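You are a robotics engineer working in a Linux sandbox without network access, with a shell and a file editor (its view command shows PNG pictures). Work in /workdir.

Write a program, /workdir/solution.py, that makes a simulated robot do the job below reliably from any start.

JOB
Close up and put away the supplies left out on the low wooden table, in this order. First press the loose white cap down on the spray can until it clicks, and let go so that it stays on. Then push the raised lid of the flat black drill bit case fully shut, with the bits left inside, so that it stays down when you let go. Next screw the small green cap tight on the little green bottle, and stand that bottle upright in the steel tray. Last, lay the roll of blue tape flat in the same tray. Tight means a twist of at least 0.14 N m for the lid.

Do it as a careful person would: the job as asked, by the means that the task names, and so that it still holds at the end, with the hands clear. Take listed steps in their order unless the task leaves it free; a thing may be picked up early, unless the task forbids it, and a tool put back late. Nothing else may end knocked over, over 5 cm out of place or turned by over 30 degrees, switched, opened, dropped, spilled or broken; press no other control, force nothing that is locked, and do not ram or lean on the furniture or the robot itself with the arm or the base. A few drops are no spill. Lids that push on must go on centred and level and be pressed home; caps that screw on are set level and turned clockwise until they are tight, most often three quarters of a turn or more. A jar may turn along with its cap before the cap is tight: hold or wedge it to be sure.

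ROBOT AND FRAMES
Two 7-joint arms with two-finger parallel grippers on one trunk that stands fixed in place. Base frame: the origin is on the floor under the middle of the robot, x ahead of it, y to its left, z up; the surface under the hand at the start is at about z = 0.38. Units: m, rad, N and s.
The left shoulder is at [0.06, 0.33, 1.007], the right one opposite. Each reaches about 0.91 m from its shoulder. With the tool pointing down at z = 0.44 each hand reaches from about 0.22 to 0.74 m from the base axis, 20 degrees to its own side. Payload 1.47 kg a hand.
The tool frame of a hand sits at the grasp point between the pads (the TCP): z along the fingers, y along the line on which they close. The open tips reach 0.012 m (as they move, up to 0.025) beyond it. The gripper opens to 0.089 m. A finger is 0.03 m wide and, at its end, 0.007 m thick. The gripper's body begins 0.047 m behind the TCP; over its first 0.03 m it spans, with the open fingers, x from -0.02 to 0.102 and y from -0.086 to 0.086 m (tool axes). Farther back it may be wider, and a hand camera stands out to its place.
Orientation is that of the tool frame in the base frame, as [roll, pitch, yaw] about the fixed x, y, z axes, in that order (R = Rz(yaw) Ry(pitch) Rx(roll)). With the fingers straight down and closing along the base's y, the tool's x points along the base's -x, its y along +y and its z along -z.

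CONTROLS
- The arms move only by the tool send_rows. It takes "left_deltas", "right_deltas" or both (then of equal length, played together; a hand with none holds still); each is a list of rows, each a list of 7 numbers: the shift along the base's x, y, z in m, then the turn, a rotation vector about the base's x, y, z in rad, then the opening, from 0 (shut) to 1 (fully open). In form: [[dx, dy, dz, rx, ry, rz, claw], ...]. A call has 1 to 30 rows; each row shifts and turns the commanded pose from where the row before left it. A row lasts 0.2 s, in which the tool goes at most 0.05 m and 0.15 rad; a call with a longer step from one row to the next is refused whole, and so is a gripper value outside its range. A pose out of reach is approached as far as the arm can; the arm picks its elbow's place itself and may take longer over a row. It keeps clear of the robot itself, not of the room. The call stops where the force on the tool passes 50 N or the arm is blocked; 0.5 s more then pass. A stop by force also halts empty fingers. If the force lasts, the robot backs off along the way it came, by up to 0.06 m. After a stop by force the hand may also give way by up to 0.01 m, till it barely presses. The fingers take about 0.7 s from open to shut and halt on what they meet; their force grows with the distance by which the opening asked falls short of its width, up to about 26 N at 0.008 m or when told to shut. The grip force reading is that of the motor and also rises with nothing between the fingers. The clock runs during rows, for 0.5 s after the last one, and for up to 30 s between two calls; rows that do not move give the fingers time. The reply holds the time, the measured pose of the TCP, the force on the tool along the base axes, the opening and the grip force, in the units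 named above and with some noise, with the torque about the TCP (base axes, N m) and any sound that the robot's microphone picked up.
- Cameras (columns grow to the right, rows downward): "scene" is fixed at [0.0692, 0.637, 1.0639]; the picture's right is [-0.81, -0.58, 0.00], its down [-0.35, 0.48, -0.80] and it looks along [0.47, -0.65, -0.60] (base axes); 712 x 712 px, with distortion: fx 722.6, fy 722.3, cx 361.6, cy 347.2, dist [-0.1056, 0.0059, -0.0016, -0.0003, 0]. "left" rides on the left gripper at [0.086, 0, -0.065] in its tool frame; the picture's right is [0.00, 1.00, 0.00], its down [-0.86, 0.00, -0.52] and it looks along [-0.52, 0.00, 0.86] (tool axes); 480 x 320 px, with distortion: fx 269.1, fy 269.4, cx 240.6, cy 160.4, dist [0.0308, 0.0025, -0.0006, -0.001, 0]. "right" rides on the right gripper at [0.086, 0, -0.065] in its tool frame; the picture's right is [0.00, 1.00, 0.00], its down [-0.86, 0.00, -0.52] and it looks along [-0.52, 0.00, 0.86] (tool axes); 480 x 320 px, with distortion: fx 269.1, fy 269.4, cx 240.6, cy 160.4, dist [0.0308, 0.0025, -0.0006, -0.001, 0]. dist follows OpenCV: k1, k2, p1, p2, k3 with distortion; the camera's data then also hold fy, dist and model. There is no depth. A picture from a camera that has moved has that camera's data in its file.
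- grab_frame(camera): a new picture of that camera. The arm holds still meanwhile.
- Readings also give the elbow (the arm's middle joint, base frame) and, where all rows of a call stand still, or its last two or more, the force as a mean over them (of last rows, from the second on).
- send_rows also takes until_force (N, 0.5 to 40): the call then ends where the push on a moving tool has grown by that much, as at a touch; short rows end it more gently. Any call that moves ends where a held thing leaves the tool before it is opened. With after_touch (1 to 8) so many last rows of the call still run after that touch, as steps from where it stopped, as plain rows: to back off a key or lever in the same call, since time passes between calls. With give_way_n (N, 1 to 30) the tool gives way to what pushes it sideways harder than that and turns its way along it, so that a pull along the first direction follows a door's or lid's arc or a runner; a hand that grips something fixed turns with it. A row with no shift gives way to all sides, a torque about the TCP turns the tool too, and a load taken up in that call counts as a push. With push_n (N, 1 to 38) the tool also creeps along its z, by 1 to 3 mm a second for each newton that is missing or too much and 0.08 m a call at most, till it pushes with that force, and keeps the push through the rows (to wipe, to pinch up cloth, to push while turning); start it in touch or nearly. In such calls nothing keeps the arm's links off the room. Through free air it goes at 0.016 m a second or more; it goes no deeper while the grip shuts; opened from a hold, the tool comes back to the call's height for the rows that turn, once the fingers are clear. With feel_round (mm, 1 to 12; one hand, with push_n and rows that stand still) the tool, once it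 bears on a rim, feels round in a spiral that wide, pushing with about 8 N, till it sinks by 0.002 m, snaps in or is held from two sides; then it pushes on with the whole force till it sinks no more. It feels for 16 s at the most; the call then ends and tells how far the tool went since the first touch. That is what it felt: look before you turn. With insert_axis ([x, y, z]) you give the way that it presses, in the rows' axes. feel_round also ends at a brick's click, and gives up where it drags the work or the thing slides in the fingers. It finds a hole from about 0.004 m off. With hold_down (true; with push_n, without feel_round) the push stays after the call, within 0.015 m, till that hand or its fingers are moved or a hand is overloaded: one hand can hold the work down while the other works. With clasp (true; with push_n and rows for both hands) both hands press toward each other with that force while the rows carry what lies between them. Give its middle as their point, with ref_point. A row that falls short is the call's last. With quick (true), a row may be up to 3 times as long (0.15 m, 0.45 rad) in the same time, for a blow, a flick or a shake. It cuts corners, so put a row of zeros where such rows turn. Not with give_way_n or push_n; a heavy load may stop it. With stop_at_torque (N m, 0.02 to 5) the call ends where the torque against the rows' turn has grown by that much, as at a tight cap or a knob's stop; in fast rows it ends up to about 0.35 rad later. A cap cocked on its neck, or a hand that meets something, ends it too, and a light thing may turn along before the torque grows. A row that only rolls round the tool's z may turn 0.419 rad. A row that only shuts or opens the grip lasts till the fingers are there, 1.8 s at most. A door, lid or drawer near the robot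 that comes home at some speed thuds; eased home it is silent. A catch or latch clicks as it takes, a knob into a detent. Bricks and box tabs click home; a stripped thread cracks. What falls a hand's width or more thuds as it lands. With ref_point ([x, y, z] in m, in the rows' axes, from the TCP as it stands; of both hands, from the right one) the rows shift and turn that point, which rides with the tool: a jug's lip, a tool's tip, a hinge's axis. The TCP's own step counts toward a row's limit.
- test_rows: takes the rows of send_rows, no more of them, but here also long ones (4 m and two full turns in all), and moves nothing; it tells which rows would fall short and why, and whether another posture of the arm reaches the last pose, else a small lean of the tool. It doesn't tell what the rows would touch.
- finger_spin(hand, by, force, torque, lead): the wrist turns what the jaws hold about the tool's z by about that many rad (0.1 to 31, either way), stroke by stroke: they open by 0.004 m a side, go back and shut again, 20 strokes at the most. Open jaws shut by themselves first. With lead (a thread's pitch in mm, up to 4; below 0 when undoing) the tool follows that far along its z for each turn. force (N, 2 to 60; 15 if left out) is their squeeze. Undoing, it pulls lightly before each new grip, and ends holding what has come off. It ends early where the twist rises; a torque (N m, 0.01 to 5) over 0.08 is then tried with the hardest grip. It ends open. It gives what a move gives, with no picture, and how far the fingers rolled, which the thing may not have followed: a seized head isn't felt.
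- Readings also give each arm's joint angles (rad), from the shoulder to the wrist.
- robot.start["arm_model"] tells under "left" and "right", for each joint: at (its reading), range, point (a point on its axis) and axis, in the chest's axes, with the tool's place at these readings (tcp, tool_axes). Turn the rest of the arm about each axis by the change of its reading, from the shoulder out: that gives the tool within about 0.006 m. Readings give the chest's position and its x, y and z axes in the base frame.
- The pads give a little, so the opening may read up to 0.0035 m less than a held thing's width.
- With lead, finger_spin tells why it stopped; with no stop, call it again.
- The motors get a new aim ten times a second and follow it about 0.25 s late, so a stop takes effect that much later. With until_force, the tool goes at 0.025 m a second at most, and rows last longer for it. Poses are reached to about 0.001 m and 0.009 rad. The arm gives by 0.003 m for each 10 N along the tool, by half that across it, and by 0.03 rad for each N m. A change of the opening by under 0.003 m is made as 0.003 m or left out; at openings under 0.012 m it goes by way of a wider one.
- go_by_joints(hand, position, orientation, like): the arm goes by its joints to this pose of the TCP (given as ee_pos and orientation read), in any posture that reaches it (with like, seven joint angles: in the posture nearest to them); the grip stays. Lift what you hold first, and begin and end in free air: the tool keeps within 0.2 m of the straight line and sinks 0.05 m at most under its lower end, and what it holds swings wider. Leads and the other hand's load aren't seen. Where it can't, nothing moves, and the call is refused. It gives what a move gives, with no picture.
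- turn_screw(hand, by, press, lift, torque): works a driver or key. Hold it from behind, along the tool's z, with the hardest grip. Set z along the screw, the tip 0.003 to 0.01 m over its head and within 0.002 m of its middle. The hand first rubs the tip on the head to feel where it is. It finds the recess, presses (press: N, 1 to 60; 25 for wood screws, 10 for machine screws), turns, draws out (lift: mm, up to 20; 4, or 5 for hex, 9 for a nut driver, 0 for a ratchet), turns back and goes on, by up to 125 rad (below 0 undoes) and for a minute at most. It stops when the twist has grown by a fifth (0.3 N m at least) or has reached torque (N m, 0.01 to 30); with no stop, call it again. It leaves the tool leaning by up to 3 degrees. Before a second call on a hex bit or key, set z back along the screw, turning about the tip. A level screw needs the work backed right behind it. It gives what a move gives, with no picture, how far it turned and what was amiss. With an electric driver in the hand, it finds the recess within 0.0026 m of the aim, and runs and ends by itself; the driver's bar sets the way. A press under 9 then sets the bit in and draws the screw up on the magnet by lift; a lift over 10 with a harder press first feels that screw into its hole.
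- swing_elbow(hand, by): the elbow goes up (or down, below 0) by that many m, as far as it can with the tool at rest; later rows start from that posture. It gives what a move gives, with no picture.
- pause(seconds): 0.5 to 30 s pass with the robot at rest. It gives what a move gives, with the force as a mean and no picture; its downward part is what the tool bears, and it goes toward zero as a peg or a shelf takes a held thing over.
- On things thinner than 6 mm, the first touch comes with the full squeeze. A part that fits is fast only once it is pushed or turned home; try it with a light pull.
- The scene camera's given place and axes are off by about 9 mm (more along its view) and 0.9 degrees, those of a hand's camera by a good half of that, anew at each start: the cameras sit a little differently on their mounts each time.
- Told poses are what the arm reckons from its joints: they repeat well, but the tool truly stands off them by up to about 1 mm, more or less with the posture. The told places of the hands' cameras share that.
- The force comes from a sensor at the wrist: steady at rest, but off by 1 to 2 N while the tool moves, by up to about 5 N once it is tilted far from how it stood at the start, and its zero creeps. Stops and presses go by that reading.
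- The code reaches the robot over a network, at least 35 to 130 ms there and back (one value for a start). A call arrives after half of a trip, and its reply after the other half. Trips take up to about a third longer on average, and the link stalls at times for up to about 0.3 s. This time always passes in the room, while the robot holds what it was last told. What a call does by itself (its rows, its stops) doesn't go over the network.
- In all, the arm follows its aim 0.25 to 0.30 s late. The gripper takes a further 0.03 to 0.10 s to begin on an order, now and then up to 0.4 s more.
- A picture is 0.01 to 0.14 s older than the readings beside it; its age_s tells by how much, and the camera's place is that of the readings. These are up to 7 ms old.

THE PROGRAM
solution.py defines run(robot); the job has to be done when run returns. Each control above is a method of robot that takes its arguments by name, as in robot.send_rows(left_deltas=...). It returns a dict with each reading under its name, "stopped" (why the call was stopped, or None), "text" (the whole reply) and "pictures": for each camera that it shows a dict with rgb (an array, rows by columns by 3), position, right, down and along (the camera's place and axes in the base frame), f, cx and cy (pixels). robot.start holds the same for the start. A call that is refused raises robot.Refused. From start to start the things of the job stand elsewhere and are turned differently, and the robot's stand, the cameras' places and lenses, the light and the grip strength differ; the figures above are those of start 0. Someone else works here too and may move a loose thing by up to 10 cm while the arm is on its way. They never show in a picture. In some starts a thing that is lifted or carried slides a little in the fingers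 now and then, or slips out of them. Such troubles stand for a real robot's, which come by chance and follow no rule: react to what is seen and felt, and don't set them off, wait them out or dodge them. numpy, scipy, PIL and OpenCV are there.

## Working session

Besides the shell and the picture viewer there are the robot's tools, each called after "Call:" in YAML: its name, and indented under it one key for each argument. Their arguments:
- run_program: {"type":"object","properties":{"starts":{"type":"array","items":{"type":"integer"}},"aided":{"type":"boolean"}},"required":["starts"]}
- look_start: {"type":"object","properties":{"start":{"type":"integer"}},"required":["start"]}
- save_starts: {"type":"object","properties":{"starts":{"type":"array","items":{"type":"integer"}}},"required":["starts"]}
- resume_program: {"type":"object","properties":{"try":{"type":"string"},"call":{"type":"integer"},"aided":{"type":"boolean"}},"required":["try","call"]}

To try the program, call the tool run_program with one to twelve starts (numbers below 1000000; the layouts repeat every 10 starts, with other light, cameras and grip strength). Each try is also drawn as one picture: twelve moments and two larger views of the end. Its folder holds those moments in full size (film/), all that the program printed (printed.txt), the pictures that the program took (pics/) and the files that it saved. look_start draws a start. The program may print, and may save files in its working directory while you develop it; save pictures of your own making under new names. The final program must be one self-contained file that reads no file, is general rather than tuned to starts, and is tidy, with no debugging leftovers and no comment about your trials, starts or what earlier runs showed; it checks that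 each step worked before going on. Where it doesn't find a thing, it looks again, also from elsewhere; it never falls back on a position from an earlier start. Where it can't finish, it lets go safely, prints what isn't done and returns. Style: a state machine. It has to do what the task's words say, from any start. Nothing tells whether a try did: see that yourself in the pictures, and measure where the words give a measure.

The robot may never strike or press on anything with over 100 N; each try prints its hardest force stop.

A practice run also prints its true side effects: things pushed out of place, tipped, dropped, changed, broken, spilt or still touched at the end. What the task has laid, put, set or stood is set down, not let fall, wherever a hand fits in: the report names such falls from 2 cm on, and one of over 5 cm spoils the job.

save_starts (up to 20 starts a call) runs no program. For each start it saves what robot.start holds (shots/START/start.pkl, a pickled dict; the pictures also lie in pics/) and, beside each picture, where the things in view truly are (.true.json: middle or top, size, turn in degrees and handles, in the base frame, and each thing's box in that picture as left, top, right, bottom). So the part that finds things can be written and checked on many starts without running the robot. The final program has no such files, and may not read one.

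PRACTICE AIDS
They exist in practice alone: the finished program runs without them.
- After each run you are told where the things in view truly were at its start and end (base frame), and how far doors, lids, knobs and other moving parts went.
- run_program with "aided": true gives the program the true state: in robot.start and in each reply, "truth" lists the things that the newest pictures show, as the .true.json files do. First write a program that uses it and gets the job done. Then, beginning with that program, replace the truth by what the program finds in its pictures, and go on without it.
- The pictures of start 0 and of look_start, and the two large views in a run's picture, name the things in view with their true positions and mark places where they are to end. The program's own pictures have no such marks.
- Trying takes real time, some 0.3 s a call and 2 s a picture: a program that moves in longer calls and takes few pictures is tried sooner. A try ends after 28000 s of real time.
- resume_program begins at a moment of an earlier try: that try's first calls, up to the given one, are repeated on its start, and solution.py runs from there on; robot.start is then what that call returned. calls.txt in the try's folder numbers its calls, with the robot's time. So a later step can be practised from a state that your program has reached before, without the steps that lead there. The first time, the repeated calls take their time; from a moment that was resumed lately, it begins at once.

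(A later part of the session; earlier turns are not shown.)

View /workdir/runs/049_start300/film.png

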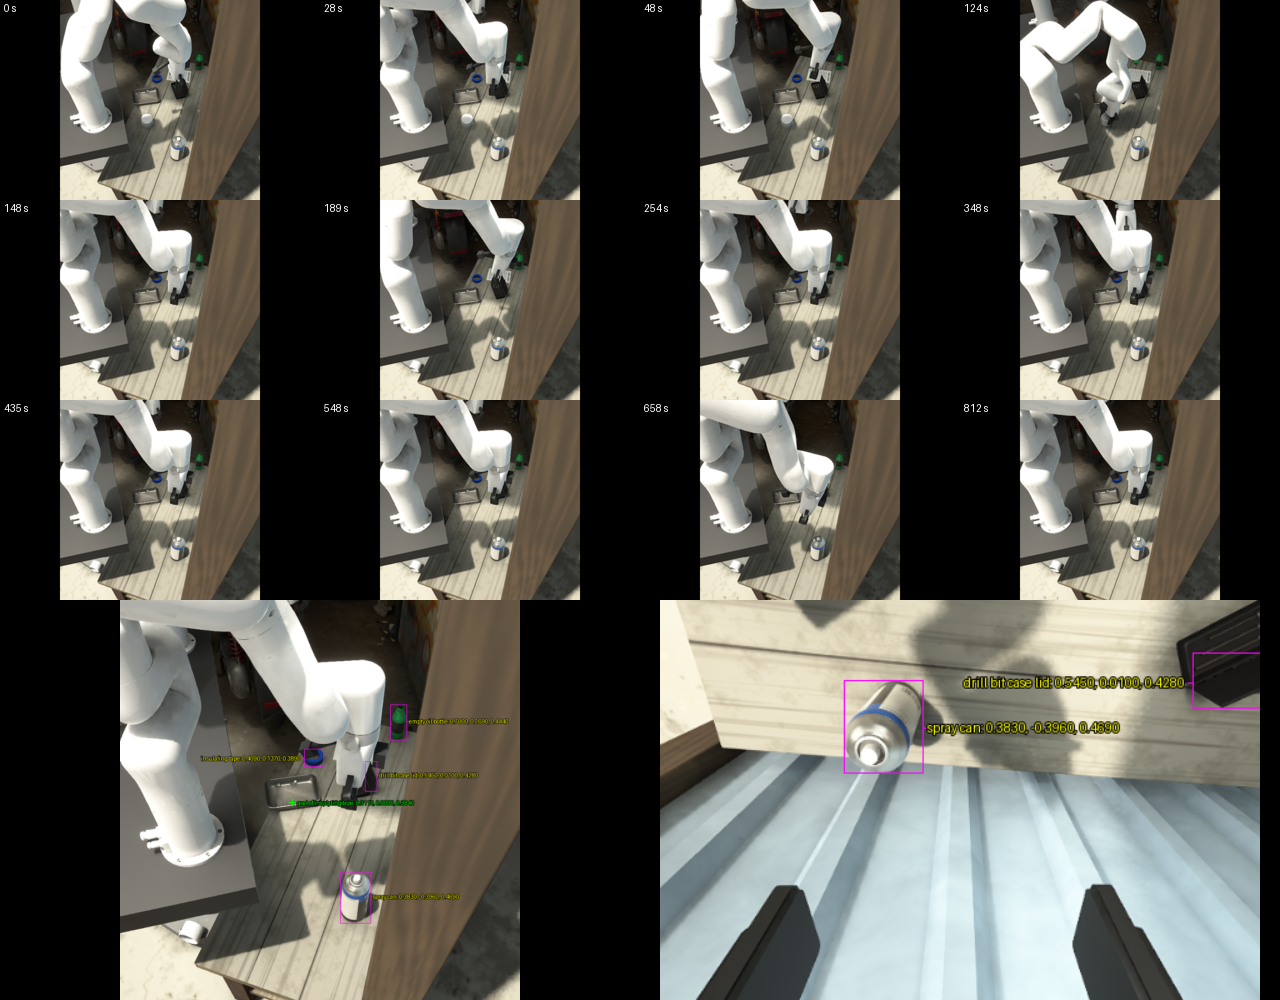

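```bash
cd /workdir/dev; wc -l parts/*.py; cat parts/a_head.py; cat parts/c_motion.py
```

```text
   108 parts/a_head.py
   152 parts/b_camera.py
   185 parts/b_shapes.py
    58 parts/b_truth.py
   196 parts/b_vision.py
   470 parts/c_motion.py
   804 parts/d_job.py
    11 parts/z_cock.py
    27 parts/z_dev.py
    55 parts/z_mix.py
    20 parts/z_shift.py
  2086 total
"""Closes up the supplies on the low table and puts them away, as a state machine.

The hands' cameras find the things by fitting their shapes to edges. Each state of `Job` does one
step and checks it by sight, touch or sound; after a setback the hands are freed, the table is
surveyed anew, and the job goes on at the first step that is not done.

A hand's pose is [x, y, z, yaw, tilt]: yaw is the heading that points away from the hand's
camera, and tilt swings the fingers from straight down toward that heading. The fingers
always close along a level line, so a thing that is held stays upright at any yaw.
"""
import collections
import enum
import itertools
from dataclasses import dataclass, field, replace

import cv2
import numpy as np
from scipy.spatial.transform import Rotation

TABLE, TABLE_DEPTH, WALL_GAP = 0.38, 0.43, 0.01
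UP = np.array([0.0, 0.0, 1.0])
FULL = 0.0888
SHOULDER = {'left': np.array([0.06, 0.33, 1.007]), 'right': np.array([0.06, -0.33, 1.007])}
OUTWARD = {'left': 1.0, 'right': -1.0}

CAN, WHITE_CAP, CASE = 'spray can', 'white cap', 'drill bit case'
BOTTLE, GREEN_CAP, TAPE, TRAY = 'bottle', 'green cap', 'tape', 'tray'
RADIUS = {CAN: 0.033, WHITE_CAP: 0.033, BOTTLE: 0.022, GREEN_CAP: 0.014, TAPE: 0.031}
HEIGHT = {CAN: 0.179, WHITE_CAP: 0.051, BOTTLE: 0.128, GREEN_CAP: 0.016, TAPE: 0.019}
CAP_SEAT = {CAN: 0.147, BOTTLE: 0.118}
NECK, COLLAR, BOTTLE_SHOULDER = 0.011, 0.1105, 0.105
# The height on a thing's axis at which the pads take it, and how far past the TCP that point lies.
GRASP = {WHITE_CAP: (0.038, 0.0), BOTTLE: (0.115, 0.018), GREEN_CAP: (0.0105, 0.018), TAPE: (0.011, 0.014)}
CASE_SIZE = (0.028, 0.06, 0.02)
TRAY_FLOOR, TRAY_RIM = (0.071, 0.046, 0.004), (0.08, 0.055, 0.025)


class Setback(Exception):
    """A step did not work out; the job goes on from a fresh look."""


class NoWay(Setback):
    """No arm can get to where it is needed."""


# A reckoning that fails on what was seen is met like any other setback.
TROUBLES = (Setback, ArithmeticError, LookupError, ValueError)


@dataclass
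class Thing:
    """Where a thing is: the middle of its foot, its turn, and the way its own top points."""
    name: str
    at: np.ndarray
    yaw: float = 0.0
    axis: np.ndarray = field(default_factory=UP.copy)
    lid: float = 0.0
    closed: bool = False
    squeeze: float = 1.0


def unit(v):
    return v / (np.linalg.norm(v, axis=-1, keepdims=True) + 1e-12)


def wrap(angle):
    return (angle + np.pi) % (2 * np.pi) - np.pi


def heading(yaw):
    return np.stack([np.cos(yaw), np.sin(yaw), np.zeros_like(yaw)], -1)


def turned(yaw):
    return Rotation.from_euler('z', yaw).as_matrix()


def apart(a, b):
    return np.linalg.norm(np.asarray(a)[..., :2] - np.asarray(b)[..., :2], axis=-1)


def grid(*values):
    return np.array(list(itertools.product(*values)), float)


def pose_of(point, yaw, tilt):
    yaw, tilt, _ = np.broadcast_arrays(yaw, tilt, np.asarray(point)[..., 0])
    return np.concatenate([np.broadcast_to(point, yaw.shape + (3,)), yaw[..., None], tilt[..., None]], -1)


def moved(pose, shift=(0, 0, 0), up=0.0, yaw=0.0, tilt=0.0):
    return pose + pose_of(np.asarray(shift) + up * UP, yaw, tilt)


def tool_axes(pose):
    ahead, tilt = heading(pose[..., 3]), pose[..., 4, None]
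    x = -np.cos(tilt) * ahead - np.sin(tilt) * UP
    z = np.sin(tilt) * ahead - np.cos(tilt) * UP
    return np.stack([x, np.cross(z, x), z], -1)


def drawn_back(pose, distance):
    return moved(pose, -distance * tool_axes(pose)[..., 2])


def tip_length(width):
    """How far the fingertips reach past the TCP at this opening."""
    return np.sqrt(0.055 ** 2 - (width / 2 - 0.0089) ** 2) - 0.030


# ---------------------------------------------------------------- room and reach

def hand_spheres(width):
    """The hand as spheres [x, y, z, radius] in its tool frame."""
    tip, pad = tip_length(width), width / 2
    half = [(x, pad + 0.0035, tip - z, 0.004) for x in (-0.011, 0, 0.011) for z in (0.004, 0.013, 0.022)]
    half += [(x, pad + 0.007, tip - z, 0.008) for x in (-0.007, 0.007) for z in (0.034, 0.047)]
    knuckle = 0.043 + 0.35 * width
    half += [(0, (pad + knuckle) / 2, tip - 0.056, 0.014), (0, knuckle, tip - 0.064, 0.015),
             (0, 0.036, -0.068, 0.023), (0, 0.022, -0.098, 0.036), (-0.039, 0.005, -0.093, 0.019)]
    middle = [(0, 0, -0.069, 0.023), (-0.039, 0, -0.108, 0.021), (0.095, 0, -0.078, 0.028),
              (0.06, 0, -0.105, 0.014)] + [(0, 0, -z, 0.048) for z in (0.14, 0.18, 0.22, 0.26)]
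    half = np.array(half)
    return np.concatenate([half, half * [1, -1, 1, 1], middle])


def wrist_centre(side, poses):
    along = tool_axes(poses)[..., 2]
    on_axis = poses[..., :3] - 0.247 * along
    inward = SHOULDER[side] - on_axis
    return on_axis + 0.076 * unit(inward - along * np.sum(inward * along, -1, keepdims=True))


def spheres_at(side, poses, width, load=None):
    """Middles and radii of the spheres that make up hand, load and wrist in these poses."""
    hand = np.concatenate([hand_spheres(width), load.spheres()]) if load else hand_spheres(width)
    wrist = wrist_centre(side, poses)
    bulge = wrist + 0.05 * heading(bearing(side, wrist) + OUTWARD[side] * np.pi / 2)
    points = poses[..., None, :3] + hand[:, :3] @ np.swapaxes(tool_axes(poses), -1, -2)
    return np.concatenate([points, np.stack([wrist, bulge], -2)], -2), np.append(hand[:, 3], [0.055, 0.05])


def bearing(side, points):
    """The heading from a shoulder to these points."""
    way = np.asarray(points)[..., :3] - SHOULDER[side]
    return np.arctan2(way[..., 1], way[..., 0])


def raised(side, x, y, tilt=0.0):
    """Poses high over the table, with the hand's camera turned toward the robot's middle."""
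    point = np.stack(np.broadcast_arrays(x, y, 0.76 if tilt else 0.78), -1)
    return pose_of(point, bearing(side, point) + OUTWARD[side] * 0.55, tilt)


def reach_cost(side, poses):
    """Grows as the arm nears its full stretch; infinite beyond it or beyond the wrist's turn."""
    spare = 0.642 - np.linalg.norm(wrist_centre(side, poses) - SHOULDER[side], axis=-1)
    twist = OUTWARD[side] * (poses[..., 3] - bearing(side, poses))
    cost = 0.012 / (np.clip(spare, 0, 0.07) + 0.006) + 0.8 * np.clip(-twist, 0, None)
    return np.where((spare > 0) & (twist > -0.65) & (twist < 6.0), cost, np.inf)


@dataclass
class Block:
    """An upright box with rounded corners; with a wall thickness, only its sides."""
    middle: np.ndarray
    half: tuple
    yaw: float = 0.0
    corner: float = 0.0
    wall: float = 0.0

    def distance(self, points):
        q = np.abs((points - self.middle) @ turned(self.yaw)) - self.half
        x, y, z = q[..., 0] + self.corner, q[..., 1] + self.corner, q[..., 2]
        side = np.hypot(np.maximum(x, 0), np.maximum(y, 0)) + np.minimum(np.maximum(x, y), 0) - self.corner
        if self.wall:
            side = np.abs(side + self.wall / 2) - self.wall / 2
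        return np.hypot(np.maximum(side, 0), np.maximum(z, 0)) + np.minimum(np.maximum(side, z), 0)


def post(at, radius, height):
    return Block(at + UP * height / 2, (radius, radius, height / 2), corner=radius)


def blocks_of(thing):
    name, at = thing.name, thing.at
    if name == TRAY:
        x, y, z = TRAY_RIM
        return [Block(at + UP * z / 2, (x, y, z / 2), thing.yaw, 0.02, x - TRAY_FLOOR[0])]
    if name == CASE:
        x, y, z = CASE_SIZE
        swing = -np.cos(thing.lid) * heading(thing.yaw) + np.sin(thing.lid) * UP
        hinge = at + x * heading(thing.yaw) + z * UP
        lid = [Block(hinge + swing * part, (0.007, y, 0.007), thing.yaw) for part in (0.015, 0.035, 0.055)]
        return [Block(at + UP * 0.013, (x, y, 0.013), thing.yaw)] + (lid if thing.lid > 0.2 else [])
    if name == BOTTLE:
        return [post(at, RADIUS[name], 0.095), post(at, RADIUS[GREEN_CAP], 0.134 if thing.closed else HEIGHT[name])]
    return [post(at, RADIUS[name], CAP_SEAT[CAN] + HEIGHT[WHITE_CAP] if thing.closed else HEIGHT[name])]


@dataclass
class Load:
    """A thing in a hand: the middle of its foot in the tool frame, and the tilt that keeps it upright."""
    name: str
    width: float
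    foot: np.ndarray
    level: float
    closed: bool = False

    @property
    def release(self):
        """The opening that lets it go. The bottle, which a touch would tip, gets all the room."""
        return FULL if self.name == BOTTLE else 2 * RADIUS[self.name] + 0.007

    def held(self, arm):
        """The thing as that arm now holds it."""
        axis = arm.axes @ tool_axes(pose_of(UP, 0.0, self.level))[2]
        squeeze = self.width / (2 * RADIUS[WHITE_CAP]) if self.name == WHITE_CAP else 1.0
        at = arm.pose[:3] + arm.axes @ self.foot
        return Thing(self.name, at, arm.pose[3], axis, closed=self.closed, squeeze=squeeze)

    def spheres(self):
        rim = (RADIUS[self.name] - 0.003) * heading(np.arange(12) * np.pi / 6)
        levels = np.linspace(0.003, min(HEIGHT[self.name], 0.09) - 0.003, 3)
        points = np.concatenate([rim + UP * level for level in levels] + [[UP * levels[0]]])
        points = self.foot + points @ tool_axes(pose_of(UP, 0.0, self.level))
        return np.column_stack([points, np.full(len(points), 0.003)])

    def pose_at(self, point, yaw):
        """The hand's pose in which the thing stands upright on this point."""
        pose = pose_of(point, yaw, self.level)
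        return moved(pose, -tool_axes(pose) @ self.foot)


def grasp_of(name, tilt, closed=False):
    """How a thing comes to lie in a hand that takes it from above with this tilt."""
    (height, depth), width, floor, corner = GRASP[name], 2 * RADIUS[name], 0.0, 0.015
    if name == BOTTLE:
        # On the closed bottle the fingertips go well past the cap's lower rim, where they could catch.
        width, floor, corner = (2 * RADIUS[GREEN_CAP], BOTTLE_SHOULDER, 0.008) if closed else (2 * NECK, COLLAR, 0.008)
    height = max(height, floor + 0.003 + (tip_length(width) - depth) * np.cos(tilt) + corner * abs(np.sin(tilt)))
    return Load(name, width, depth * UP - height * tool_axes(pose_of(UP, 0.0, tilt))[2], tilt, closed)


class Room:
    """What is known to stand where, what has been felt to be shut, and how far a hand would keep from things."""

    def __init__(self):
        self.things = {}
        self.felt_shut = collections.defaultdict(bool)
        self.wall = None
        self.bolts = []
        self.footprints = []
        self.parking = {}

    def blocks(self, skip=()):
        found = [Block(np.array([0.0, 0.0, 0.71]), (0.15, 0.46, 0.03))]
        if self.wall:
            yaw, offset = self.wall
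            found.append(Block(heading(yaw) * (offset + 0.5), (0.5, 3.0, 3.0), yaw))
        for name, thing in self.things.items():
            if name not in skip:
                found += blocks_of(thing)
        if TRAY in self.things:
            tray = self.things[TRAY]
            for a, b in self.bolts:
                middle = tray.at + turned(tray.yaw) @ (a + b) / 2
                found.append(Block(middle, (apart(a, b) / 2 + 0.007, 0.01, 0.008), tray.yaw, 0.006))
        return found

    def gaps(self, side, poses, width, skip=(), load=None, more=()):
        """For each pose, the gap that hand, wrist and load leave to each block."""
        points, radii = spheres_at(side, poses, width, load)
        skip = (*skip, load.name) if load else skip
        return np.stack([(block.distance(points) - radii).min(-1) for block in [*self.blocks(skip), *more]], -1)

    def parked(self, *skip):
        """The room that parked hands take up."""
        return [post(pose[:3] - 0.025 * heading(pose[3]) - 0.17 * UP, 0.095, 0.5)
                for side, pose in self.parking.items() if side not in skip]

    def cost(self, side, paths, width, skip=(), load=None):
        """How cramped each path (an array of poses) is; infinite where it cannot be taken."""
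        cost = reach_cost(side, paths).max(-1)
        able = np.isfinite(cost)
        gaps = self.gaps(side, paths[able], width, skip, load, self.parked(side, *skip)).min(-2)
        cramp = 0.02 / (np.clip(gaps, 0, 0.06) + 0.002) - 0.02 / 0.062
        cost[able] += np.where(gaps > 0.0005, cramp, np.inf).sum(-1)
        return cost

    def spots(self, spacing):
        """Places that are surely on the table: things have stood farther out, both along the wall and across."""
        axes = turned(self.wall[0])
        corners = np.array(self.footprints) @ axes
        low, high = corners.min(0), corners.max(0)
        return grid(np.arange(low[0], high[0], spacing), np.arange(low[1], high[1], spacing), [TABLE]) @ axes.T

    def free_radius(self, places, skip=()):
        """How far the nearest thing is from each place on the table."""
        blocks = [Block(b.middle, b.half, b.yaw, b.corner) for b in self.blocks(skip)]
        return np.min([block.distance(places + UP * 0.01) for block in blocks], 0)

    def over_tray(self, places, margin=0.0):
        tray = self.things[TRAY]
        return (np.abs((places - tray.at) @ turned(tray.yaw))[..., :2] < np.subtract(TRAY_FLOOR[:2], margin)).all(-1)

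    def in_tray(self, name):
        return bool(self.over_tray(self.things[name].at, RADIUS[name] - 0.006))


def sampled(path, spacing=0.02):
    """Poses all along the straight legs of a path."""
    poses = [path[0]]
    for a, b in zip(path, path[1:]):
        steps = int(max(np.linalg.norm((b - a)[:3]), 0.12 * np.abs(b - a)[3:].max()) / spacing) + 1
        poses += list(np.linspace(a, b, steps + 1)[1:])
    return np.array(poses)


# ---------------------------------------------------------------- arms

LINK_RADIUS = 0.052


class Link:
    """The robot, with its latest readings."""

    def __init__(self, robot):
        self.robot = robot
        self.reply = robot.start

    def call(self, control, **arguments):
        try:
            self.reply = getattr(self.robot, control)(**arguments)
        except self.robot.Refused as refusal:
            raise Setback(f'{control} was refused: {refusal}') from refusal
        trace(self, control, arguments)  #DEV
        return self.reply

    @property
    def snapped(self):
        """Whether the last call was heard to snap something home."""
        return any(word in self.reply['text'] for word in ('snap', 'click'))

    def fits(self, rows):
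        """Whether the arms could follow these rows (by side) from where they are."""
        length = max(map(len, rows.values()))
        deltas = {f'{side}_deltas': own + [[0.0] * 6 + own[-1][6:]] * (length - len(own)) for side, own in rows.items()}
        try:
            text = self.robot.test_rows(**deltas)['text']
        except self.robot.Refused:
            print('      test refused')  #DEV
            return False
        if 'fall short' in text: print('      test:', text[:170].replace('\n', ' | '))  #DEV
        return 'fall short' not in text


def link_gap(own, others):
    return np.linalg.norm(own[..., None, :] - others, axis=-1).min((-1, -2)) - 2 * LINK_RADIUS


class Chain:
    """An arm's joints. Like the robot, it follows a path with the least motion of the joints."""

    def __init__(self, side, model, chest):
        self.side = side
        self.rest, self.limits = np.array(model['at']), np.array(model['range']).T
        self.points, self.axes = np.add(model['point'], chest), unit(np.array(model['axis']))
        self.tcp, self.tool = np.add(model['tcp'], chest), np.array(model['tool_axes']).T

    def forward(self, joints):
        """The TCP, the tool's axes, and a point on each joint's axis with its direction."""
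        turn, shift, points, axes = np.eye(3), np.zeros(3), [], []
        turns = Rotation.from_rotvec((joints - self.rest)[:, None] * self.axes).as_matrix()
        for point, axis, own in zip(self.points, self.axes, turns):
            points.append(turn @ point + shift)
            axes.append(turn @ axis)
            shift, turn = shift + turn @ (point - own @ point), turn @ own
        return turn @ self.tcp + shift, turn @ self.tool, np.array(points), np.array(axes)

    def links(self, joints):
        """Middles of the spheres that make up the arm; its elbow and its wrist bulge outward."""
        tcp, tool, points, axes = self.forward(joints)
        line = np.linspace(points[4] - axes[4] * ((points[4] - points[3]) @ axes[4]), points[4], 5)
        bulges = np.concatenate([np.outer([0.07, 0.06, 0.06, 0.04], axes[3]), np.outer([0.035, 0.06], axes[5])])
        outer = np.concatenate([points[3:4], line]) + OUTWARD[self.side] * bulges
        return np.concatenate([points[2:4], line, outer, tcp - np.outer([0.247, 0.17], tool[:, 2])])

    def swung(self, joints, pose, third):
        """The joints at the same pose with the elbow swung round till the third joint reads so."""
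        joints = joints.copy()
        for value in np.repeat(np.linspace(joints[2], third, 5), 4):
            joints[2] = value
            joints += np.clip(self.step(joints, pose, np.arange(7) != 2), -0.3, 0.3)
        return joints

    def straight(self, pose):
        """The joints at a raised pose with the elbow up and the wrist unwound."""
        out, ahead = OUTWARD[self.side], bearing(self.side, pose)
        rough = np.array([-out * ahead - 0.3, 0.3, 0.5, 2.4, -0.1, 0.7, out * (pose[3] - ahead) - 3.0])
        return self.swung(rough, pose, 0.5)

    def slanted(self, pose, third):
        """The right arm's joints at a pose that points well forward, with the wrist turned over."""
        return self.swung(np.array([bearing(self.side, pose) + 0.3, 0.8, third, 2.2, -2.3, 0.5, 0.0]), pose, third)

    def margins(self, joints):
        return np.minimum(joints - self.limits[0], self.limits[1] - joints)

    def step(self, joints, pose, free=np.ones(7)):
        """The least change of the free joints that brings the tool toward a pose."""
        tcp, tool, points, axes = self.forward(joints)
        error = np.append(pose[:3] - tcp, 0.3 * Rotation.from_matrix(tool_axes(pose) @ tool.T).as_rotvec())
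        jacobian = free[:, None] * np.hstack([np.cross(axes, tcp - points), 0.3 * axes])
        return jacobian @ np.linalg.solve(jacobian.T @ jacobian + 1e-4 * np.eye(6), error)

    def follow(self, joints, poses, margin):
        """The joints at each pose of a path; None if one of them comes too near its end."""
        needed, trail = np.minimum(margin, self.margins(joints) - 0.02), [joints]
        for pose in poses:
            trail.append(trail[-1] + self.step(trail[-1], pose))
            if (self.margins(trail[-1]) < needed).any() or np.abs(trail[-1] - trail[-2]).max() > 0.6:
                return None
        return np.array(trail)


class Arm:
    """One arm. Rows count from the pose last commanded, so that pose is kept as `aim`."""

    def __init__(self, link, side):
        self.link, self.side = link, side
        self.width = FULL
        self.load = None
        self.aim, self.aim_axes = np.zeros(5), None
        self.chain = Chain(side, link.reply['arm_model'][side], link.reply['chest position'])
        self.aim_at_reading()
        self.start = self.pose
        self.home = raised(side, 0.42, OUTWARD[side] * 0.16, -0.2)

    def read(self, name):
        return np.array(self.link.reply[f'{self.side}_{name}'], float)

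    @property
    def axes(self):
        return Rotation.from_euler('xyz', self.read('orientation')).as_matrix()

    @property
    def joints(self):
        return self.read('joint angles')

    @property
    def pose(self):
        axes = self.axes
        yaw = self.aim[3] + wrap(np.arctan2(-axes[0, 1], axes[1, 1]) - self.aim[3])
        return pose_of(self.read('ee_pos'), yaw, np.arctan2(axes[:, 2] @ heading(yaw), -axes[2, 2]))

    @property
    def span(self):
        """The opening that the fingers have, or are about to have."""
        return self.load.width if self.load else self.width

    @property
    def foot(self):
        """Where the middle of the load's foot is."""
        return self.load.held(self).at

    def aim_at_reading(self):
        self.aim, self.aim_axes = self.pose, self.axes

    def gap_to(self, other, poses):
        """How far this hand would be from the other hand in each of these poses."""
        points, radii = spheres_at(self.side, poses, self.span, self.load)
        others, other_radii = (part[:-2] for part in spheres_at(other.side, other.pose, other.read('opening')))
        return (np.linalg.norm(points[..., None, :] - others, axis=-1) - radii[:, None] - other_radii).min((-1, -2))

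    def trail(self, joints, path, room, margin=0.08, gap=0.015):
        """The joints and links along a path, if the joints have room and the links keep clear of everything."""
        trail = self.chain.follow(joints, sampled(path, 0.01), margin)
        if trail is None:
            return None, None
        links = np.array([self.chain.links(joints) for joints in trail[::3]])
        gaps = np.array([block.distance(links[:, :-2]).min(-1) - LINK_RADIUS for block in room.blocks()])
        return (trail, links) if (gaps.min(1) > np.minimum(gap, gaps[:, 0] - 0.003)).all() else (None, None)

    def gap_by_joints(self, joints, room):
        """How near arm and hand come to anything while the joints go straight between these and those at home."""
        trail, hand = np.linspace(self.chain.straight(self.home), joints, 12), hand_spheres(FULL)
        points = np.array([np.concatenate([tcp + hand[:, :3] @ tool.T, self.chain.links(step)])
                           for step, (tcp, tool, _, _) in zip(trail, map(self.chain.forward, trail))])
        radii = np.pad(hand[:, 3], (0, points.shape[1] - len(hand)), constant_values=LINK_RADIUS)
        return min((block.distance(points) - radii).min() for block in room.blocks() + room.parked(self.side))

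    def take_up(self, pose, joints):
        """Takes up a pose in free air, in the posture that these joints give."""
        if np.abs(joints - self.joints).max() > 0.2:
            print('    take up', self.joints, joints)  #DEV
            self.link.call('go_by_joints', hand=self.side, position=pose[:3].tolist(), like=joints.tolist(),
                           orientation=Rotation.from_matrix(tool_axes(pose)).as_euler('xyz').tolist())
            self.aim = pose
            self.aim_at_reading()
            if self.link.reply['stopped']:
                raise Setback(f'the {self.side} arm did not get through: {self.link.reply["stopped"]}')
        self.go(pose)

    def straighten(self):
        self.take_up(self.home, self.chain.straight(self.home))

    def swing(self, third):
        pose = self.aim
        for value in np.linspace(self.joints[2], third, 3)[1:]:
            self.take_up(pose, self.chain.swung(self.joints, pose, value))

    def steps(self, path, step, turn):
        """A path cut into one pose for each row."""
        poses = [self.aim]
        for goal in path:
            change = goal - poses[-1]
            count = int(max(np.linalg.norm(change[:3]) / step, np.hypot(*change[3:]) / turn)) + 1
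            poses += list(np.linspace(poses[-1], goal, count + 1)[1:])
        return np.array(poses[1:])

    def rows(self, poses):
        shifts = np.diff(poses[:, :3], axis=0, prepend=[self.aim[:3]])
        axes = np.concatenate([[self.aim_axes], tool_axes(poses)])
        spins = Rotation.from_matrix(axes[1:] @ np.swapaxes(axes[:-1], 1, 2)).as_rotvec()
        return np.column_stack([shifts, spins, np.full(len(poses), self.width / FULL)]).tolist()

    def trial_rows(self, path):
        return self.rows(self.steps(path, 0.3, 1.2))

    def send(self, poses, **options):
        """Plays one row for each pose. Returns whether one of the options' stops ended them early."""
        for first in range(0, len(poses), 24):
            part = poses[first:first + 24]
            reply = self.link.call('send_rows', **{f'{self.side}_deltas': self.rows(part)}, **options)
            fell_short = 'out of reach' in reply['text']
            if reply['stopped'] and "row's line" in reply['stopped']:
                line = sampled([self.aim, *part], 0.0002)
                self.aim = line[np.argmin(np.linalg.norm(line[:, :3] - self.read('ee_pos'), axis=1))]
                self.aim_axes = tool_axes(self.aim)
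            elif reply['stopped'] or fell_short:
                self.aim_at_reading()
            else:
                self.aim, self.aim_axes = part[-1], tool_axes(part[-1])
            if self.load and self.read('opening') < 0.6 * self.load.width:
                name, self.load = self.load.name, None
                raise Setback(f'the {name} slipped from the fingers')
            if fell_short or reply['stopped'] and (not options or 'blocked' in reply['stopped']):
                raise Setback(f'the {self.side} arm did not get through: {reply["stopped"] or "out of reach"}')
            if reply['stopped']:
                return True
        return False

    def go(self, *path):
        """Moves along the legs of a path, coming to rest at each corner."""
        for goal in path:
            if np.abs(goal - self.aim).max() > 0.0002:
                self.send(self.steps([goal], 0.025 if self.load else 0.04, 0.115))

    def settle(self, goal):
        """Goes to a pose in free air and makes up for what the arm is off by."""
        self.go(goal)
        if np.linalg.norm((goal - self.pose)[:3]) > 0.0015:
            self.aim = self.aim + 0.7 * (self.pose - self.aim) * [1, 1, 1, 0, 0]
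            self.go(goal)

    def feel(self, *path, force=3.5):
        """Moves slowly along a path. Returns whether something was touched on the way."""
        return self.send(self.steps(path, 0.005, 0.1), until_force=force)

    def nudge(self, up=0.0, yaw=0.0, rows=1, **options):
        """Changes the commanded pose, whatever holds the tool back from it."""
        return self.send(np.linspace(self.aim, moved(self.aim, up=up, yaw=yaw), rows + 1)[1:], **options)

    def grip(self, width):
        self.load, self.width = None, float(min(width, FULL))
        self.nudge()
        return float(self.read('opening'))
```

```bash
cd /workdir/dev; sed -n 1,420p parts/d_job.py
```

```text
# ---------------------------------------------------------------- the job

TRAVEL = 0.64
TILTS = (0.0, 0.15, 0.3, 0.45, 0.6)
STROKE = 0.4
TIGHT = 0.22
ELBOW_UP, ELBOW_OUT, HOLDER_ELBOWS = 0.2, 1.0, (-0.15, 0.1, -0.4, 0.35)
# Where each hand looks over the table from: x, y, the turn of its wrist, and its tilt.
OUTLOOKS = {'left': ((0.55, 0.12, 0.15, -0.05), (0.45, 0.08, 1.9, -0.3), (0.55, 0.12, 3.6, -0.1)),
            'right': ((0.33, -0.36, 0.35, -0.2), (0.39, -0.08, 1.9, -0.3), (0.49, -0.12, 3.6, -0.1))}


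def yaws_of(side):
    return OUTWARD[side] * np.arange(-1.5, 5.4, 0.15)


def descent(poses, *heights):
    """Paths that come down on the poses from these heights above them."""
    return np.stack([moved(poses, up=height) for height in heights], -2)


def hold_path(spot, yaw, tilt):
    """How a slanted hand comes down behind the bottle and in round its body."""
    grip = drawn_back(pose_of(spot + 0.068 * UP, yaw, tilt), 0.012)
    back = -heading(grip[..., 3])
    return np.stack([moved(grip, 0.03 * back, 0.22, 0.0, -0.2), moved(grip, 0.03 * back, 0.14, 0.0, -0.25),
                     moved(grip, 0.03 * back, 0.08, 0.0, -0.15), moved(grip, 0.025 * back, 0.01), grip], -2)


def screw_path(spot, yaw):
    """How the other hand, facing the one that holds, comes down on the neck and makes a stroke."""
    seated = grasp_of(GREEN_CAP, 0.0).pose_at(spot + CAP_SEAT[BOTTLE] * UP, yaw + np.pi)
    return np.stack([moved(seated, up=0.05, yaw=STROKE), moved(seated, yaw=STROKE), seated,
                     moved(seated, yaw=-STROKE)], -2)


def aside_of(hold):
    """Where the screwing hand swings its elbow out of the way of the arm that holds, and back."""
    return pose_of(np.array([0.52, hold[-1, 1] + 0.2, TRAVEL + 0.01]), hold[-1, 3] + np.pi, 0.0)


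class State(enum.Enum):
    SURVEY = enum.auto()
    FETCH_WHITE_CAP = enum.auto()
    FIT_WHITE_CAP = enum.auto()
    PRESS_WHITE_CAP = enum.auto()
    SHUT_CASE = enum.auto()
    STAGE_BOTTLE = enum.auto()
    FETCH_GREEN_CAP = enum.auto()
    HOLD_BOTTLE = enum.auto()
    SEAT_GREEN_CAP = enum.auto()
    TIGHTEN = enum.auto()
    STOW_BOTTLE = enum.auto()
    STOW_TAPE = enum.auto()
    CHECK = enum.auto()
    RECOVER = enum.auto()
    GIVE_UP = enum.auto()
    END = enum.auto()


class Job:
    """The state machine: each state is a method of the same name that returns the next state.

    `hold` is the path on which the right hand came to hold the bottle, while it does;
    `awkward` lists the places at which that hold has failed.
    """

    def __init__(self, robot):
        self.link = Link(robot)
        self.left, self.right = Arm(self.link, 'left'), Arm(self.link, 'right')
        self.arms = (self.left, self.right)
        self.room = Room()
        self.room.parking = {arm.side: arm.home for arm in self.arms}
        self.things, self.felt_shut = self.room.things, self.room.felt_shut
        self.sight = Sight(robot, self.room)
        self.hold = None
        self.awkward = []
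        self.screwed = 0.0
        self.setbacks = 0

    def run(self):
        state = State.SURVEY
        while state is not State.END:
            print(state.name.lower().replace('_', ' '))
            try:
                state = getattr(self, state.name.lower())()
            except TROUBLES as setback:
                print(f'  setback: {setback}')
                self.setbacks += 1
                state = State.RECOVER if self.setbacks <= 7 else State.GIVE_UP

    def open_steps(self):
        """The steps that are not done, in their order, each with the state that begins it."""
        def stowed(name):
            return name in self.things and TRAY in self.things and self.room.in_tray(name)

        def closed(name):
            return name in self.things and self.things[name].closed

        def fast(name):
            return closed(name) and self.felt_shut[name]

        steps = [(closed(CAN), State.FETCH_WHITE_CAP, 'the white cap is not on the can'),
                 (fast(CAN), State.PRESS_WHITE_CAP, 'the white cap is not pressed home'),
                 (fast(CASE), State.SHUT_CASE, 'the drill bit case is not shut'),
                 (fast(BOTTLE), State.STAGE_BOTTLE, 'the green cap is not tight on the bottle'),
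                 (stowed(BOTTLE), State.STOW_BOTTLE, 'the bottle does not stand in the tray'),
                 (stowed(TAPE), State.STOW_TAPE, 'the tape does not lie in the tray')]
        return [(state, words) for done, state, words in steps if not done]

    def next_step(self):
        return next((state for state, _ in self.open_steps()), State.CHECK)

    # -------------------------------------------------- getting there

    def other(self, arm):
        return self.right if arm is self.left else self.left

    def routes(self, arm, goal):
        """Clear ways to a pose, two at each height, the shortest first. Loads go low, empty hands high."""
        start = arm.aim
        near = apart(start, goal) < 0.04 and abs(start[3] - goal[3]) < 0.4
        if arm.load or near:
            lowest = min(start[2], goal[2])
        else:
            lowest = TRAVEL if self.hold is None else min(start[2], TRAVEL)
        vias = [None, *grid(np.arange(0.34, 0.6, 0.06), np.arange(-0.36, 0.37, 0.06))]
        ways = []
        for height, via in itertools.product(np.arange(lowest, max(lowest, 0.72) + 0.01, 0.03), vias):
            way = [moved(pose, up=max(0.0, height - pose[2])) for pose in (start, goal)]
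            if via is not None:
                share = apart(start, via) / (apart(start, via) + apart(via, goal) + 1e-9)
                way.insert(1, np.concatenate([via, (way[0] + share * (way[1] - way[0]))[2:]]))
            length = sum(apart(a, b) for a, b in zip(way, way[1:]))
            ways.append((length + 3 * height + 0.03 * len(way), height, way + [goal]))
        found = collections.Counter()
        for _, height, way in sorted(ways, key=lambda item: item[0]):
            poses = sampled([start] + way)
            if found[height] < 4 and np.isfinite(reach_cost(arm.side, poses[len(poses) // 10:])).all():
                gaps = self.room.gaps(arm.side, poses, arm.span, load=arm.load)
                gaps = np.column_stack([gaps, arm.gap_to(self.other(arm), poses)])
                needed = np.minimum(0.025, np.minimum(gaps[0], gaps[-1]) - 0.002)
                if (gaps.min(0) > needed).all() and gaps[-1, -1] > 0:
                    found[height] += 1
                    if found[height] in (1, 4):
                        yield way

    def can_return(self, arm, path):
        """Whether an arm can follow a path, clear of the other arm, and get back to its parking place unwound."""
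        back = [moved(path[-1], up=max(0.0, TRAVEL - path[-1][2])), self.room.parking[arm.side]]
        if self.hold is not None:
            back = []
        trail, links = arm.trail(arm.joints, [arm.aim, *path, *back], self.room)
        if trail is None or abs(trail[-1, 4]) > 0.6 and self.hold is None:
            return False
        other = self.other(arm)
        gaps = link_gap(links, other.chain.links(other.joints))
        return gaps.min() > min(0.02, gaps[0] - 0.005)

    def travel(self, arm, path):
        """Goes to the first pose of a path if the arm can also follow the rest. Returns whether it did."""
        for way in self.routes(arm, path[0]):
            whole = [*way, *path[1:]]
            if self.can_return(arm, whole) and self.link.fits({arm.side: arm.trial_rows(whole)}):
                arm.go(*way)
                return True
        return False

    def find_berths(self):
        """Chooses each arm's home and parking place, little farther out than it or a thing has been."""
        yaw, offset = self.room.wall
        for arm in self.arms:
            out = OUTWARD[arm.side]
            farthest = max(out * place[1] for place in (arm.start, *self.room.footprints))
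            poses = raised(arm.side, 0.42, out * np.arange(min(farthest, 0.33), -0.2, -0.01), -0.2)
            arm.home = poses[np.argmax(offset - poses[:, :3] @ heading(yaw) > 0.16)]
            poses = raised(arm.side, 0.39, arm.home[1] + out * np.arange(0.1, -0.1, -0.01))
            self.room.parking[arm.side] = poses[np.argmax(self.room.gaps(arm.side, poses, FULL)[:, 1:].min(-1) > 0.06)]

    def park(self, arm):
        goal = self.room.parking[arm.side]
        if np.abs(arm.pose - goal).max() > 0.05 and not self.travel(arm, [goal]):
            arm.go(moved(arm.aim, up=max(0.0, 0.7 - arm.pose[2]), tilt=-arm.aim[4]))
            if not self.travel(arm, [goal]):
                print('  setback (note) by joints')  #DEV
                if arm.gap_by_joints(arm.joints, self.room) < 0.005:
                    raise Setback(f'the {arm.side} hand finds no way back')
                arm.straighten()
                arm.go(goal)

    def make_way(self, arm):
        other = self.other(arm)
        if not other.load and not (self.hold is not None and other is self.right):
            self.park(other)

    def travel_to_best(self, options):
        """Goes to the start of the best option that can be followed. Returns its arm and path, or None."""
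        failed = []
        for _, arm, path in sorted((o for o in options if np.isfinite(o[0])), key=lambda o: o[0]):
            if any(arm is other and np.abs((path - tried) * [10, 10, 10, 1, 3]).max() < 0.4 for other, tried in failed):
                continue
            self.make_way(arm)
            print('    try', arm.side, 'cost %.2f' % _, path[-1])  #DEV
            if self.travel(arm, path):
                return arm, path
            failed.append((arm, path))
            if len(failed) == 10:
                break
        return None

    def unwind(self, *arms):
        """Parks both hands, and gives these arms their plain posture."""
        for arm in sorted(self.arms, key=lambda arm: -arm.pose[2]):
            self.park(arm)
        for arm in arms:
            arm.go(arm.home)
            arm.straighten()

    def reach(self, plan, what):
        """Goes to the start of the best of a plan's options, if need be by way of the arms' plain posture."""
        chosen = self.travel_to_best(plan())
        if not chosen and self.hold is None:
            print('  setback (note) unwind', what)  #DEV
            self.unwind(*self.arms)
            chosen = self.travel_to_best(plan())
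        if not chosen:
            raise NoWay(f'no clear way to the {what}')
        return chosen

    def options(self, arm, paths, width, skip=(), extra=0.0, load=None):
        """The paths as options (cost, arm, path), the best first."""
        cost = self.room.cost(arm.side, paths, width, skip, load) + extra
        cost += 0.12 * np.abs(paths[:, 0, 3] - arm.pose[3]) + np.abs(paths[:, -1, 4])
        return [(cost[i], arm, paths[i]) for i in np.argsort(cost)]

    def approach(self, name, plan):
        """Brings a hand over a thing and looks at it there, starting anew if it is not where it was."""
        for _ in range(4):
            was = self.things[name]
            arm, path = self.reach(plan, name)
            if not self.sight.find(name, [self.sight.look(arm)]):
                self.search(name, arm)
                continue
            now = self.things[name]
            if apart(was.at, now.at) < 0.008 and abs(wrap(was.yaw - now.yaw)) < 0.1:
                return arm, moved(path, now.at - was.at)
            print('    MOVED', name, was.at, now.at)  #DEV
        raise Setback(f'the {name} does not stay put')

    def overlook(self, arm, point, twist, tilt):
        """The view, if it is to be had, from high over a place with the wrist turned by so much."""
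        offsets = np.arange(-0.16, 0.17, 0.04)
        spots = grid(point[0] + offsets, point[1] + offsets, [0.74])
        poses = pose_of(spots, bearing(arm.side, spots) + OUTWARD[arm.side] * twist, tilt)[:, None]
        there = self.travel_to_best(self.options(arm, poses, FULL, extra=15 * apart(spots, point)))
        if not there: print('  setback (note) no outlook')  #DEV
        return [self.sight.look(arm)] if there else []

    def look_round(self):
        """Looks at the whole table with both hands, each from four places, and finds everything on it."""
        if not self.room.wall:
            self.sight.find_wall([self.sight.look(arm) for arm in self.arms])
            self.find_berths()
        views, aside = [], 0.2 * (self.setbacks % 3)
        for arm in self.arms:
            arm.go(pose_of(arm.home[:3], arm.aim[3] + bearing(arm.side, arm.home) - bearing(arm.side, arm.aim), 0.0))
            arm.straighten()
            views.append(self.sight.look(arm))
        for arm in self.arms:
            for x, y, twist, tilt in OUTLOOKS[arm.side]:
                views += self.overlook(arm, (x, y + aside / 8), twist + aside, tilt)
            if self.travel(arm, [arm.home]):
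                arm.straighten()
            self.park(arm)
        self.sight.survey(views)
        self.find_berths()

    def search(self, name, arm):
        """Looks for a thing from higher up, from one side after another."""
        start, views = arm.aim, []
        for ahead, turn in ((0.0, 0.0), (0.09, 0.0), (0.03, 1.2), (0.03, -1.2), (-0.08, 0.0)):
            if self.travel(arm, [moved(start, ahead * heading(start[3]), up=0.72 - start[2], yaw=turn)]):
                views.append(self.sight.look(arm))
                if self.sight.find(name, views, anywhere=True):
                    return
        raise Setback(f'the {name} is not to be seen')

    def close_in(self, arm, name, poses, force=3.5):
        """Feels its way through poses toward a thing. Returns whether the way was free and the thing stayed put."""
        start = self.things[name].at
        for pose in poses:
            touched = arm.feel(moved(pose, self.things[name].at - start), force=force)
            if touched or not self.sight.confirm(name, self.sight.look(arm)):
                return False
        return True

    # -------------------------------------------------- taking and setting down

    def placings(self, arm, load, points, hover):
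        """Paths, at every yaw, on which a load is set on one of these points."""
        poses = load.pose_at(np.atleast_2d(points)[:, None], yaws_of(arm.side)).reshape(-1, 5)
        return descent(poses, hover, hover / 2, 0.015, 0.0)

    def grasp_options(self, name, arm, tilt, onward):
        """Options for taking a thing with this arm and tilt, counting what its delivery would then cost."""
        load = grasp_of(name, tilt, self.things[name].closed)
        paths = self.placings(arm, load, self.things[name].at, 0.07)
        extra, _, delivery = onward(arm, load)[0]
        extra += (4 * tilt if HEIGHT[name] < 0.03 else 0.0) + 0.06 * np.abs(paths[:, 0, 3] - delivery[0, 3])
        extra += self.room.cost(arm.side, paths[:, -1:], load.width, [name]) / 2
        grasps = self.options(arm, paths, min(load.width + 0.024, FULL), [name], extra)
        least, _, grasp = grasps[0]
        if not np.isfinite(least):
            return []
        lifted = moved(grasp[-1], up=delivery[0, 2] - grasp[-1, 2])
        trail, _ = arm.trail(arm.joints, [arm.aim, *grasp, lifted, *delivery], self.room, gap=0.02)
        winding = 4.0 if trail is None else max(abs(trail[-1, 4]) - 1.0, 0.0)
        return [(cost + winding, arm, path) for cost, _, path in grasps]

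    def take(self, name, onward, arms=None, tilts=TILTS):
        """Picks a thing up. `onward` gives the options for delivering a given load with a given arm."""
        def plan():
            ways = itertools.product(arms or self.arms, tilts)
            return [option for arm, tilt in ways for option in self.grasp_options(name, arm, tilt, onward)]

        for _ in range(3):
            self.left.width = self.right.width = FULL
            arm, path = self.approach(name, plan)
            load = grasp_of(name, path[-1, 4], self.things[name].closed)
            arm.width = min(load.width + 0.024, FULL)
            if self.close_in(arm, name, path[1::2]):
                arm.settle(load.pose_at(self.things[name].at, path[-1, 3]))
                width = arm.grip(0.0)
                gripped = -0.2 * load.width - 0.002 < width - load.width < 0.008
                if gripped and self.lift(arm, replace(load, width=width)):
                    return arm
                arm.grip(load.width + 0.024)
            arm.go(moved(arm.aim, up=path[0, 2] - arm.aim[2]))
        raise Setback(f'the {name} cannot be gripped')

    def lift(self, arm, load):
        """Lifts what the fingers have shut on. Returns whether it came along; else it is back on the table."""
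        thing, grasp = self.things.pop(load.name), arm.aim
        arm.load = replace(load, foot=(thing.at - arm.pose[:3]) @ arm.axes * [1, 0, 1])
        self.sight.look(arm, resting=True)
        arm.go(moved(grasp, up=0.025))
        self.sight.look(arm)
        if arm.foot[2] - thing.at[2] > 0.017:
            return True
        arm.feel(grasp, force=3.0)
        self.things[load.name] = thing
        return False

    def lower(self, arm, point, yaw, clearance, base=None):
        """Lowers the load on a point, which may lie on another thing. Returns whether something bore it."""
        arm.settle(arm.load.pose_at(point + clearance * UP, yaw))
        view = self.sight.look(arm)
        if base:
            was = self.things[base].at
            if not self.sight.confirm(base, view):
                return False
            point = point + self.things[base].at - was
        arm.settle(arm.load.pose_at(point + clearance * UP, yaw))
        touched = arm.feel(arm.load.pose_at(point - 0.012 * UP, yaw), force=3.0)
        if abs(arm.foot[2] - point[2]) > 0.003:
            self.sight.look(arm)
        print('    lowered', touched, 'height %.1f' % (1000 * (arm.foot[2] - point[2])))  #DEV
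        return touched

    def set_down(self, arm, path, base=None):
        """Sets the load down at the end of a path, lets go and draws back. Returns whether it came down there."""
        load = arm.load
        point = path[-1, :3] + tool_axes(path[-1]) @ load.foot
        point[2] = TABLE + (TRAY_FLOOR[2] if base else 0.0)
        touched = self.lower(arm, point, path[-1, 3], 0.03, base)
        tips = spheres_at(arm.side, arm.pose, load.width)[0][:, 2].min() - 0.004
        if not touched or min(arm.foot[2], tips) - point[2] > (0.005 if base else 0.012):
            arm.go(moved(arm.aim, up=max(0.0, path[0, 2] - arm.aim[2])))
            return False
        self.things[load.name] = Thing(load.name, np.append(arm.foot[:2], point[2]), closed=load.closed)
        arm.grip(load.release)
        arm.go(moved(arm.aim, up=0.07))
        arm.grip(FULL)
        view = self.sight.look(arm)
        if base:
            self.sight.find(base, [view])
        if not self.sight.find(load.name, [view], expected=True):
            raise Setback(f'the {load.name} is not where it was put')
        return True

    def table_options(self, arm, load, spots):
        return self.options(arm, self.placings(arm, load, spots, 0.03), load.release, load=load)

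    def set_on_table(self, arm, spots):
        name = arm.load.name
        for _ in range(3):
            _, path = self.reach(lambda: self.table_options(arm, arm.load, spots), f'place for the {name}')
            if self.set_down(arm, path):
                return
        raise Setback(f'the {name} cannot be set down')

    def fetch(self, name, onward):
        """Picks a thing up for delivery. If no one grip serves, it is first moved to where either arm gets at it."""
        try:
            return self.take(name, onward)
        except NoWay:
            print('  setback (note) relay', name)  #DEV
            spots = self.easy_spots(name, self.arms)
            self.set_on_table(self.take(name, lambda arm, load: self.table_options(arm, load, spots)), spots)
            return self.take(name, onward)

    def shift(self, name, spots):
        """Moves a thing to one of these places on the table."""
        self.set_on_table(self.fetch(name, lambda arm, load: self.table_options(arm, load, spots)), spots)

    def free_spots(self, name, near, count=4):
        spots = self.room.spots(0.02)
        roomy = np.minimum(self.room.free_radius(spots, [name]) - RADIUS[name], 0.04)
```

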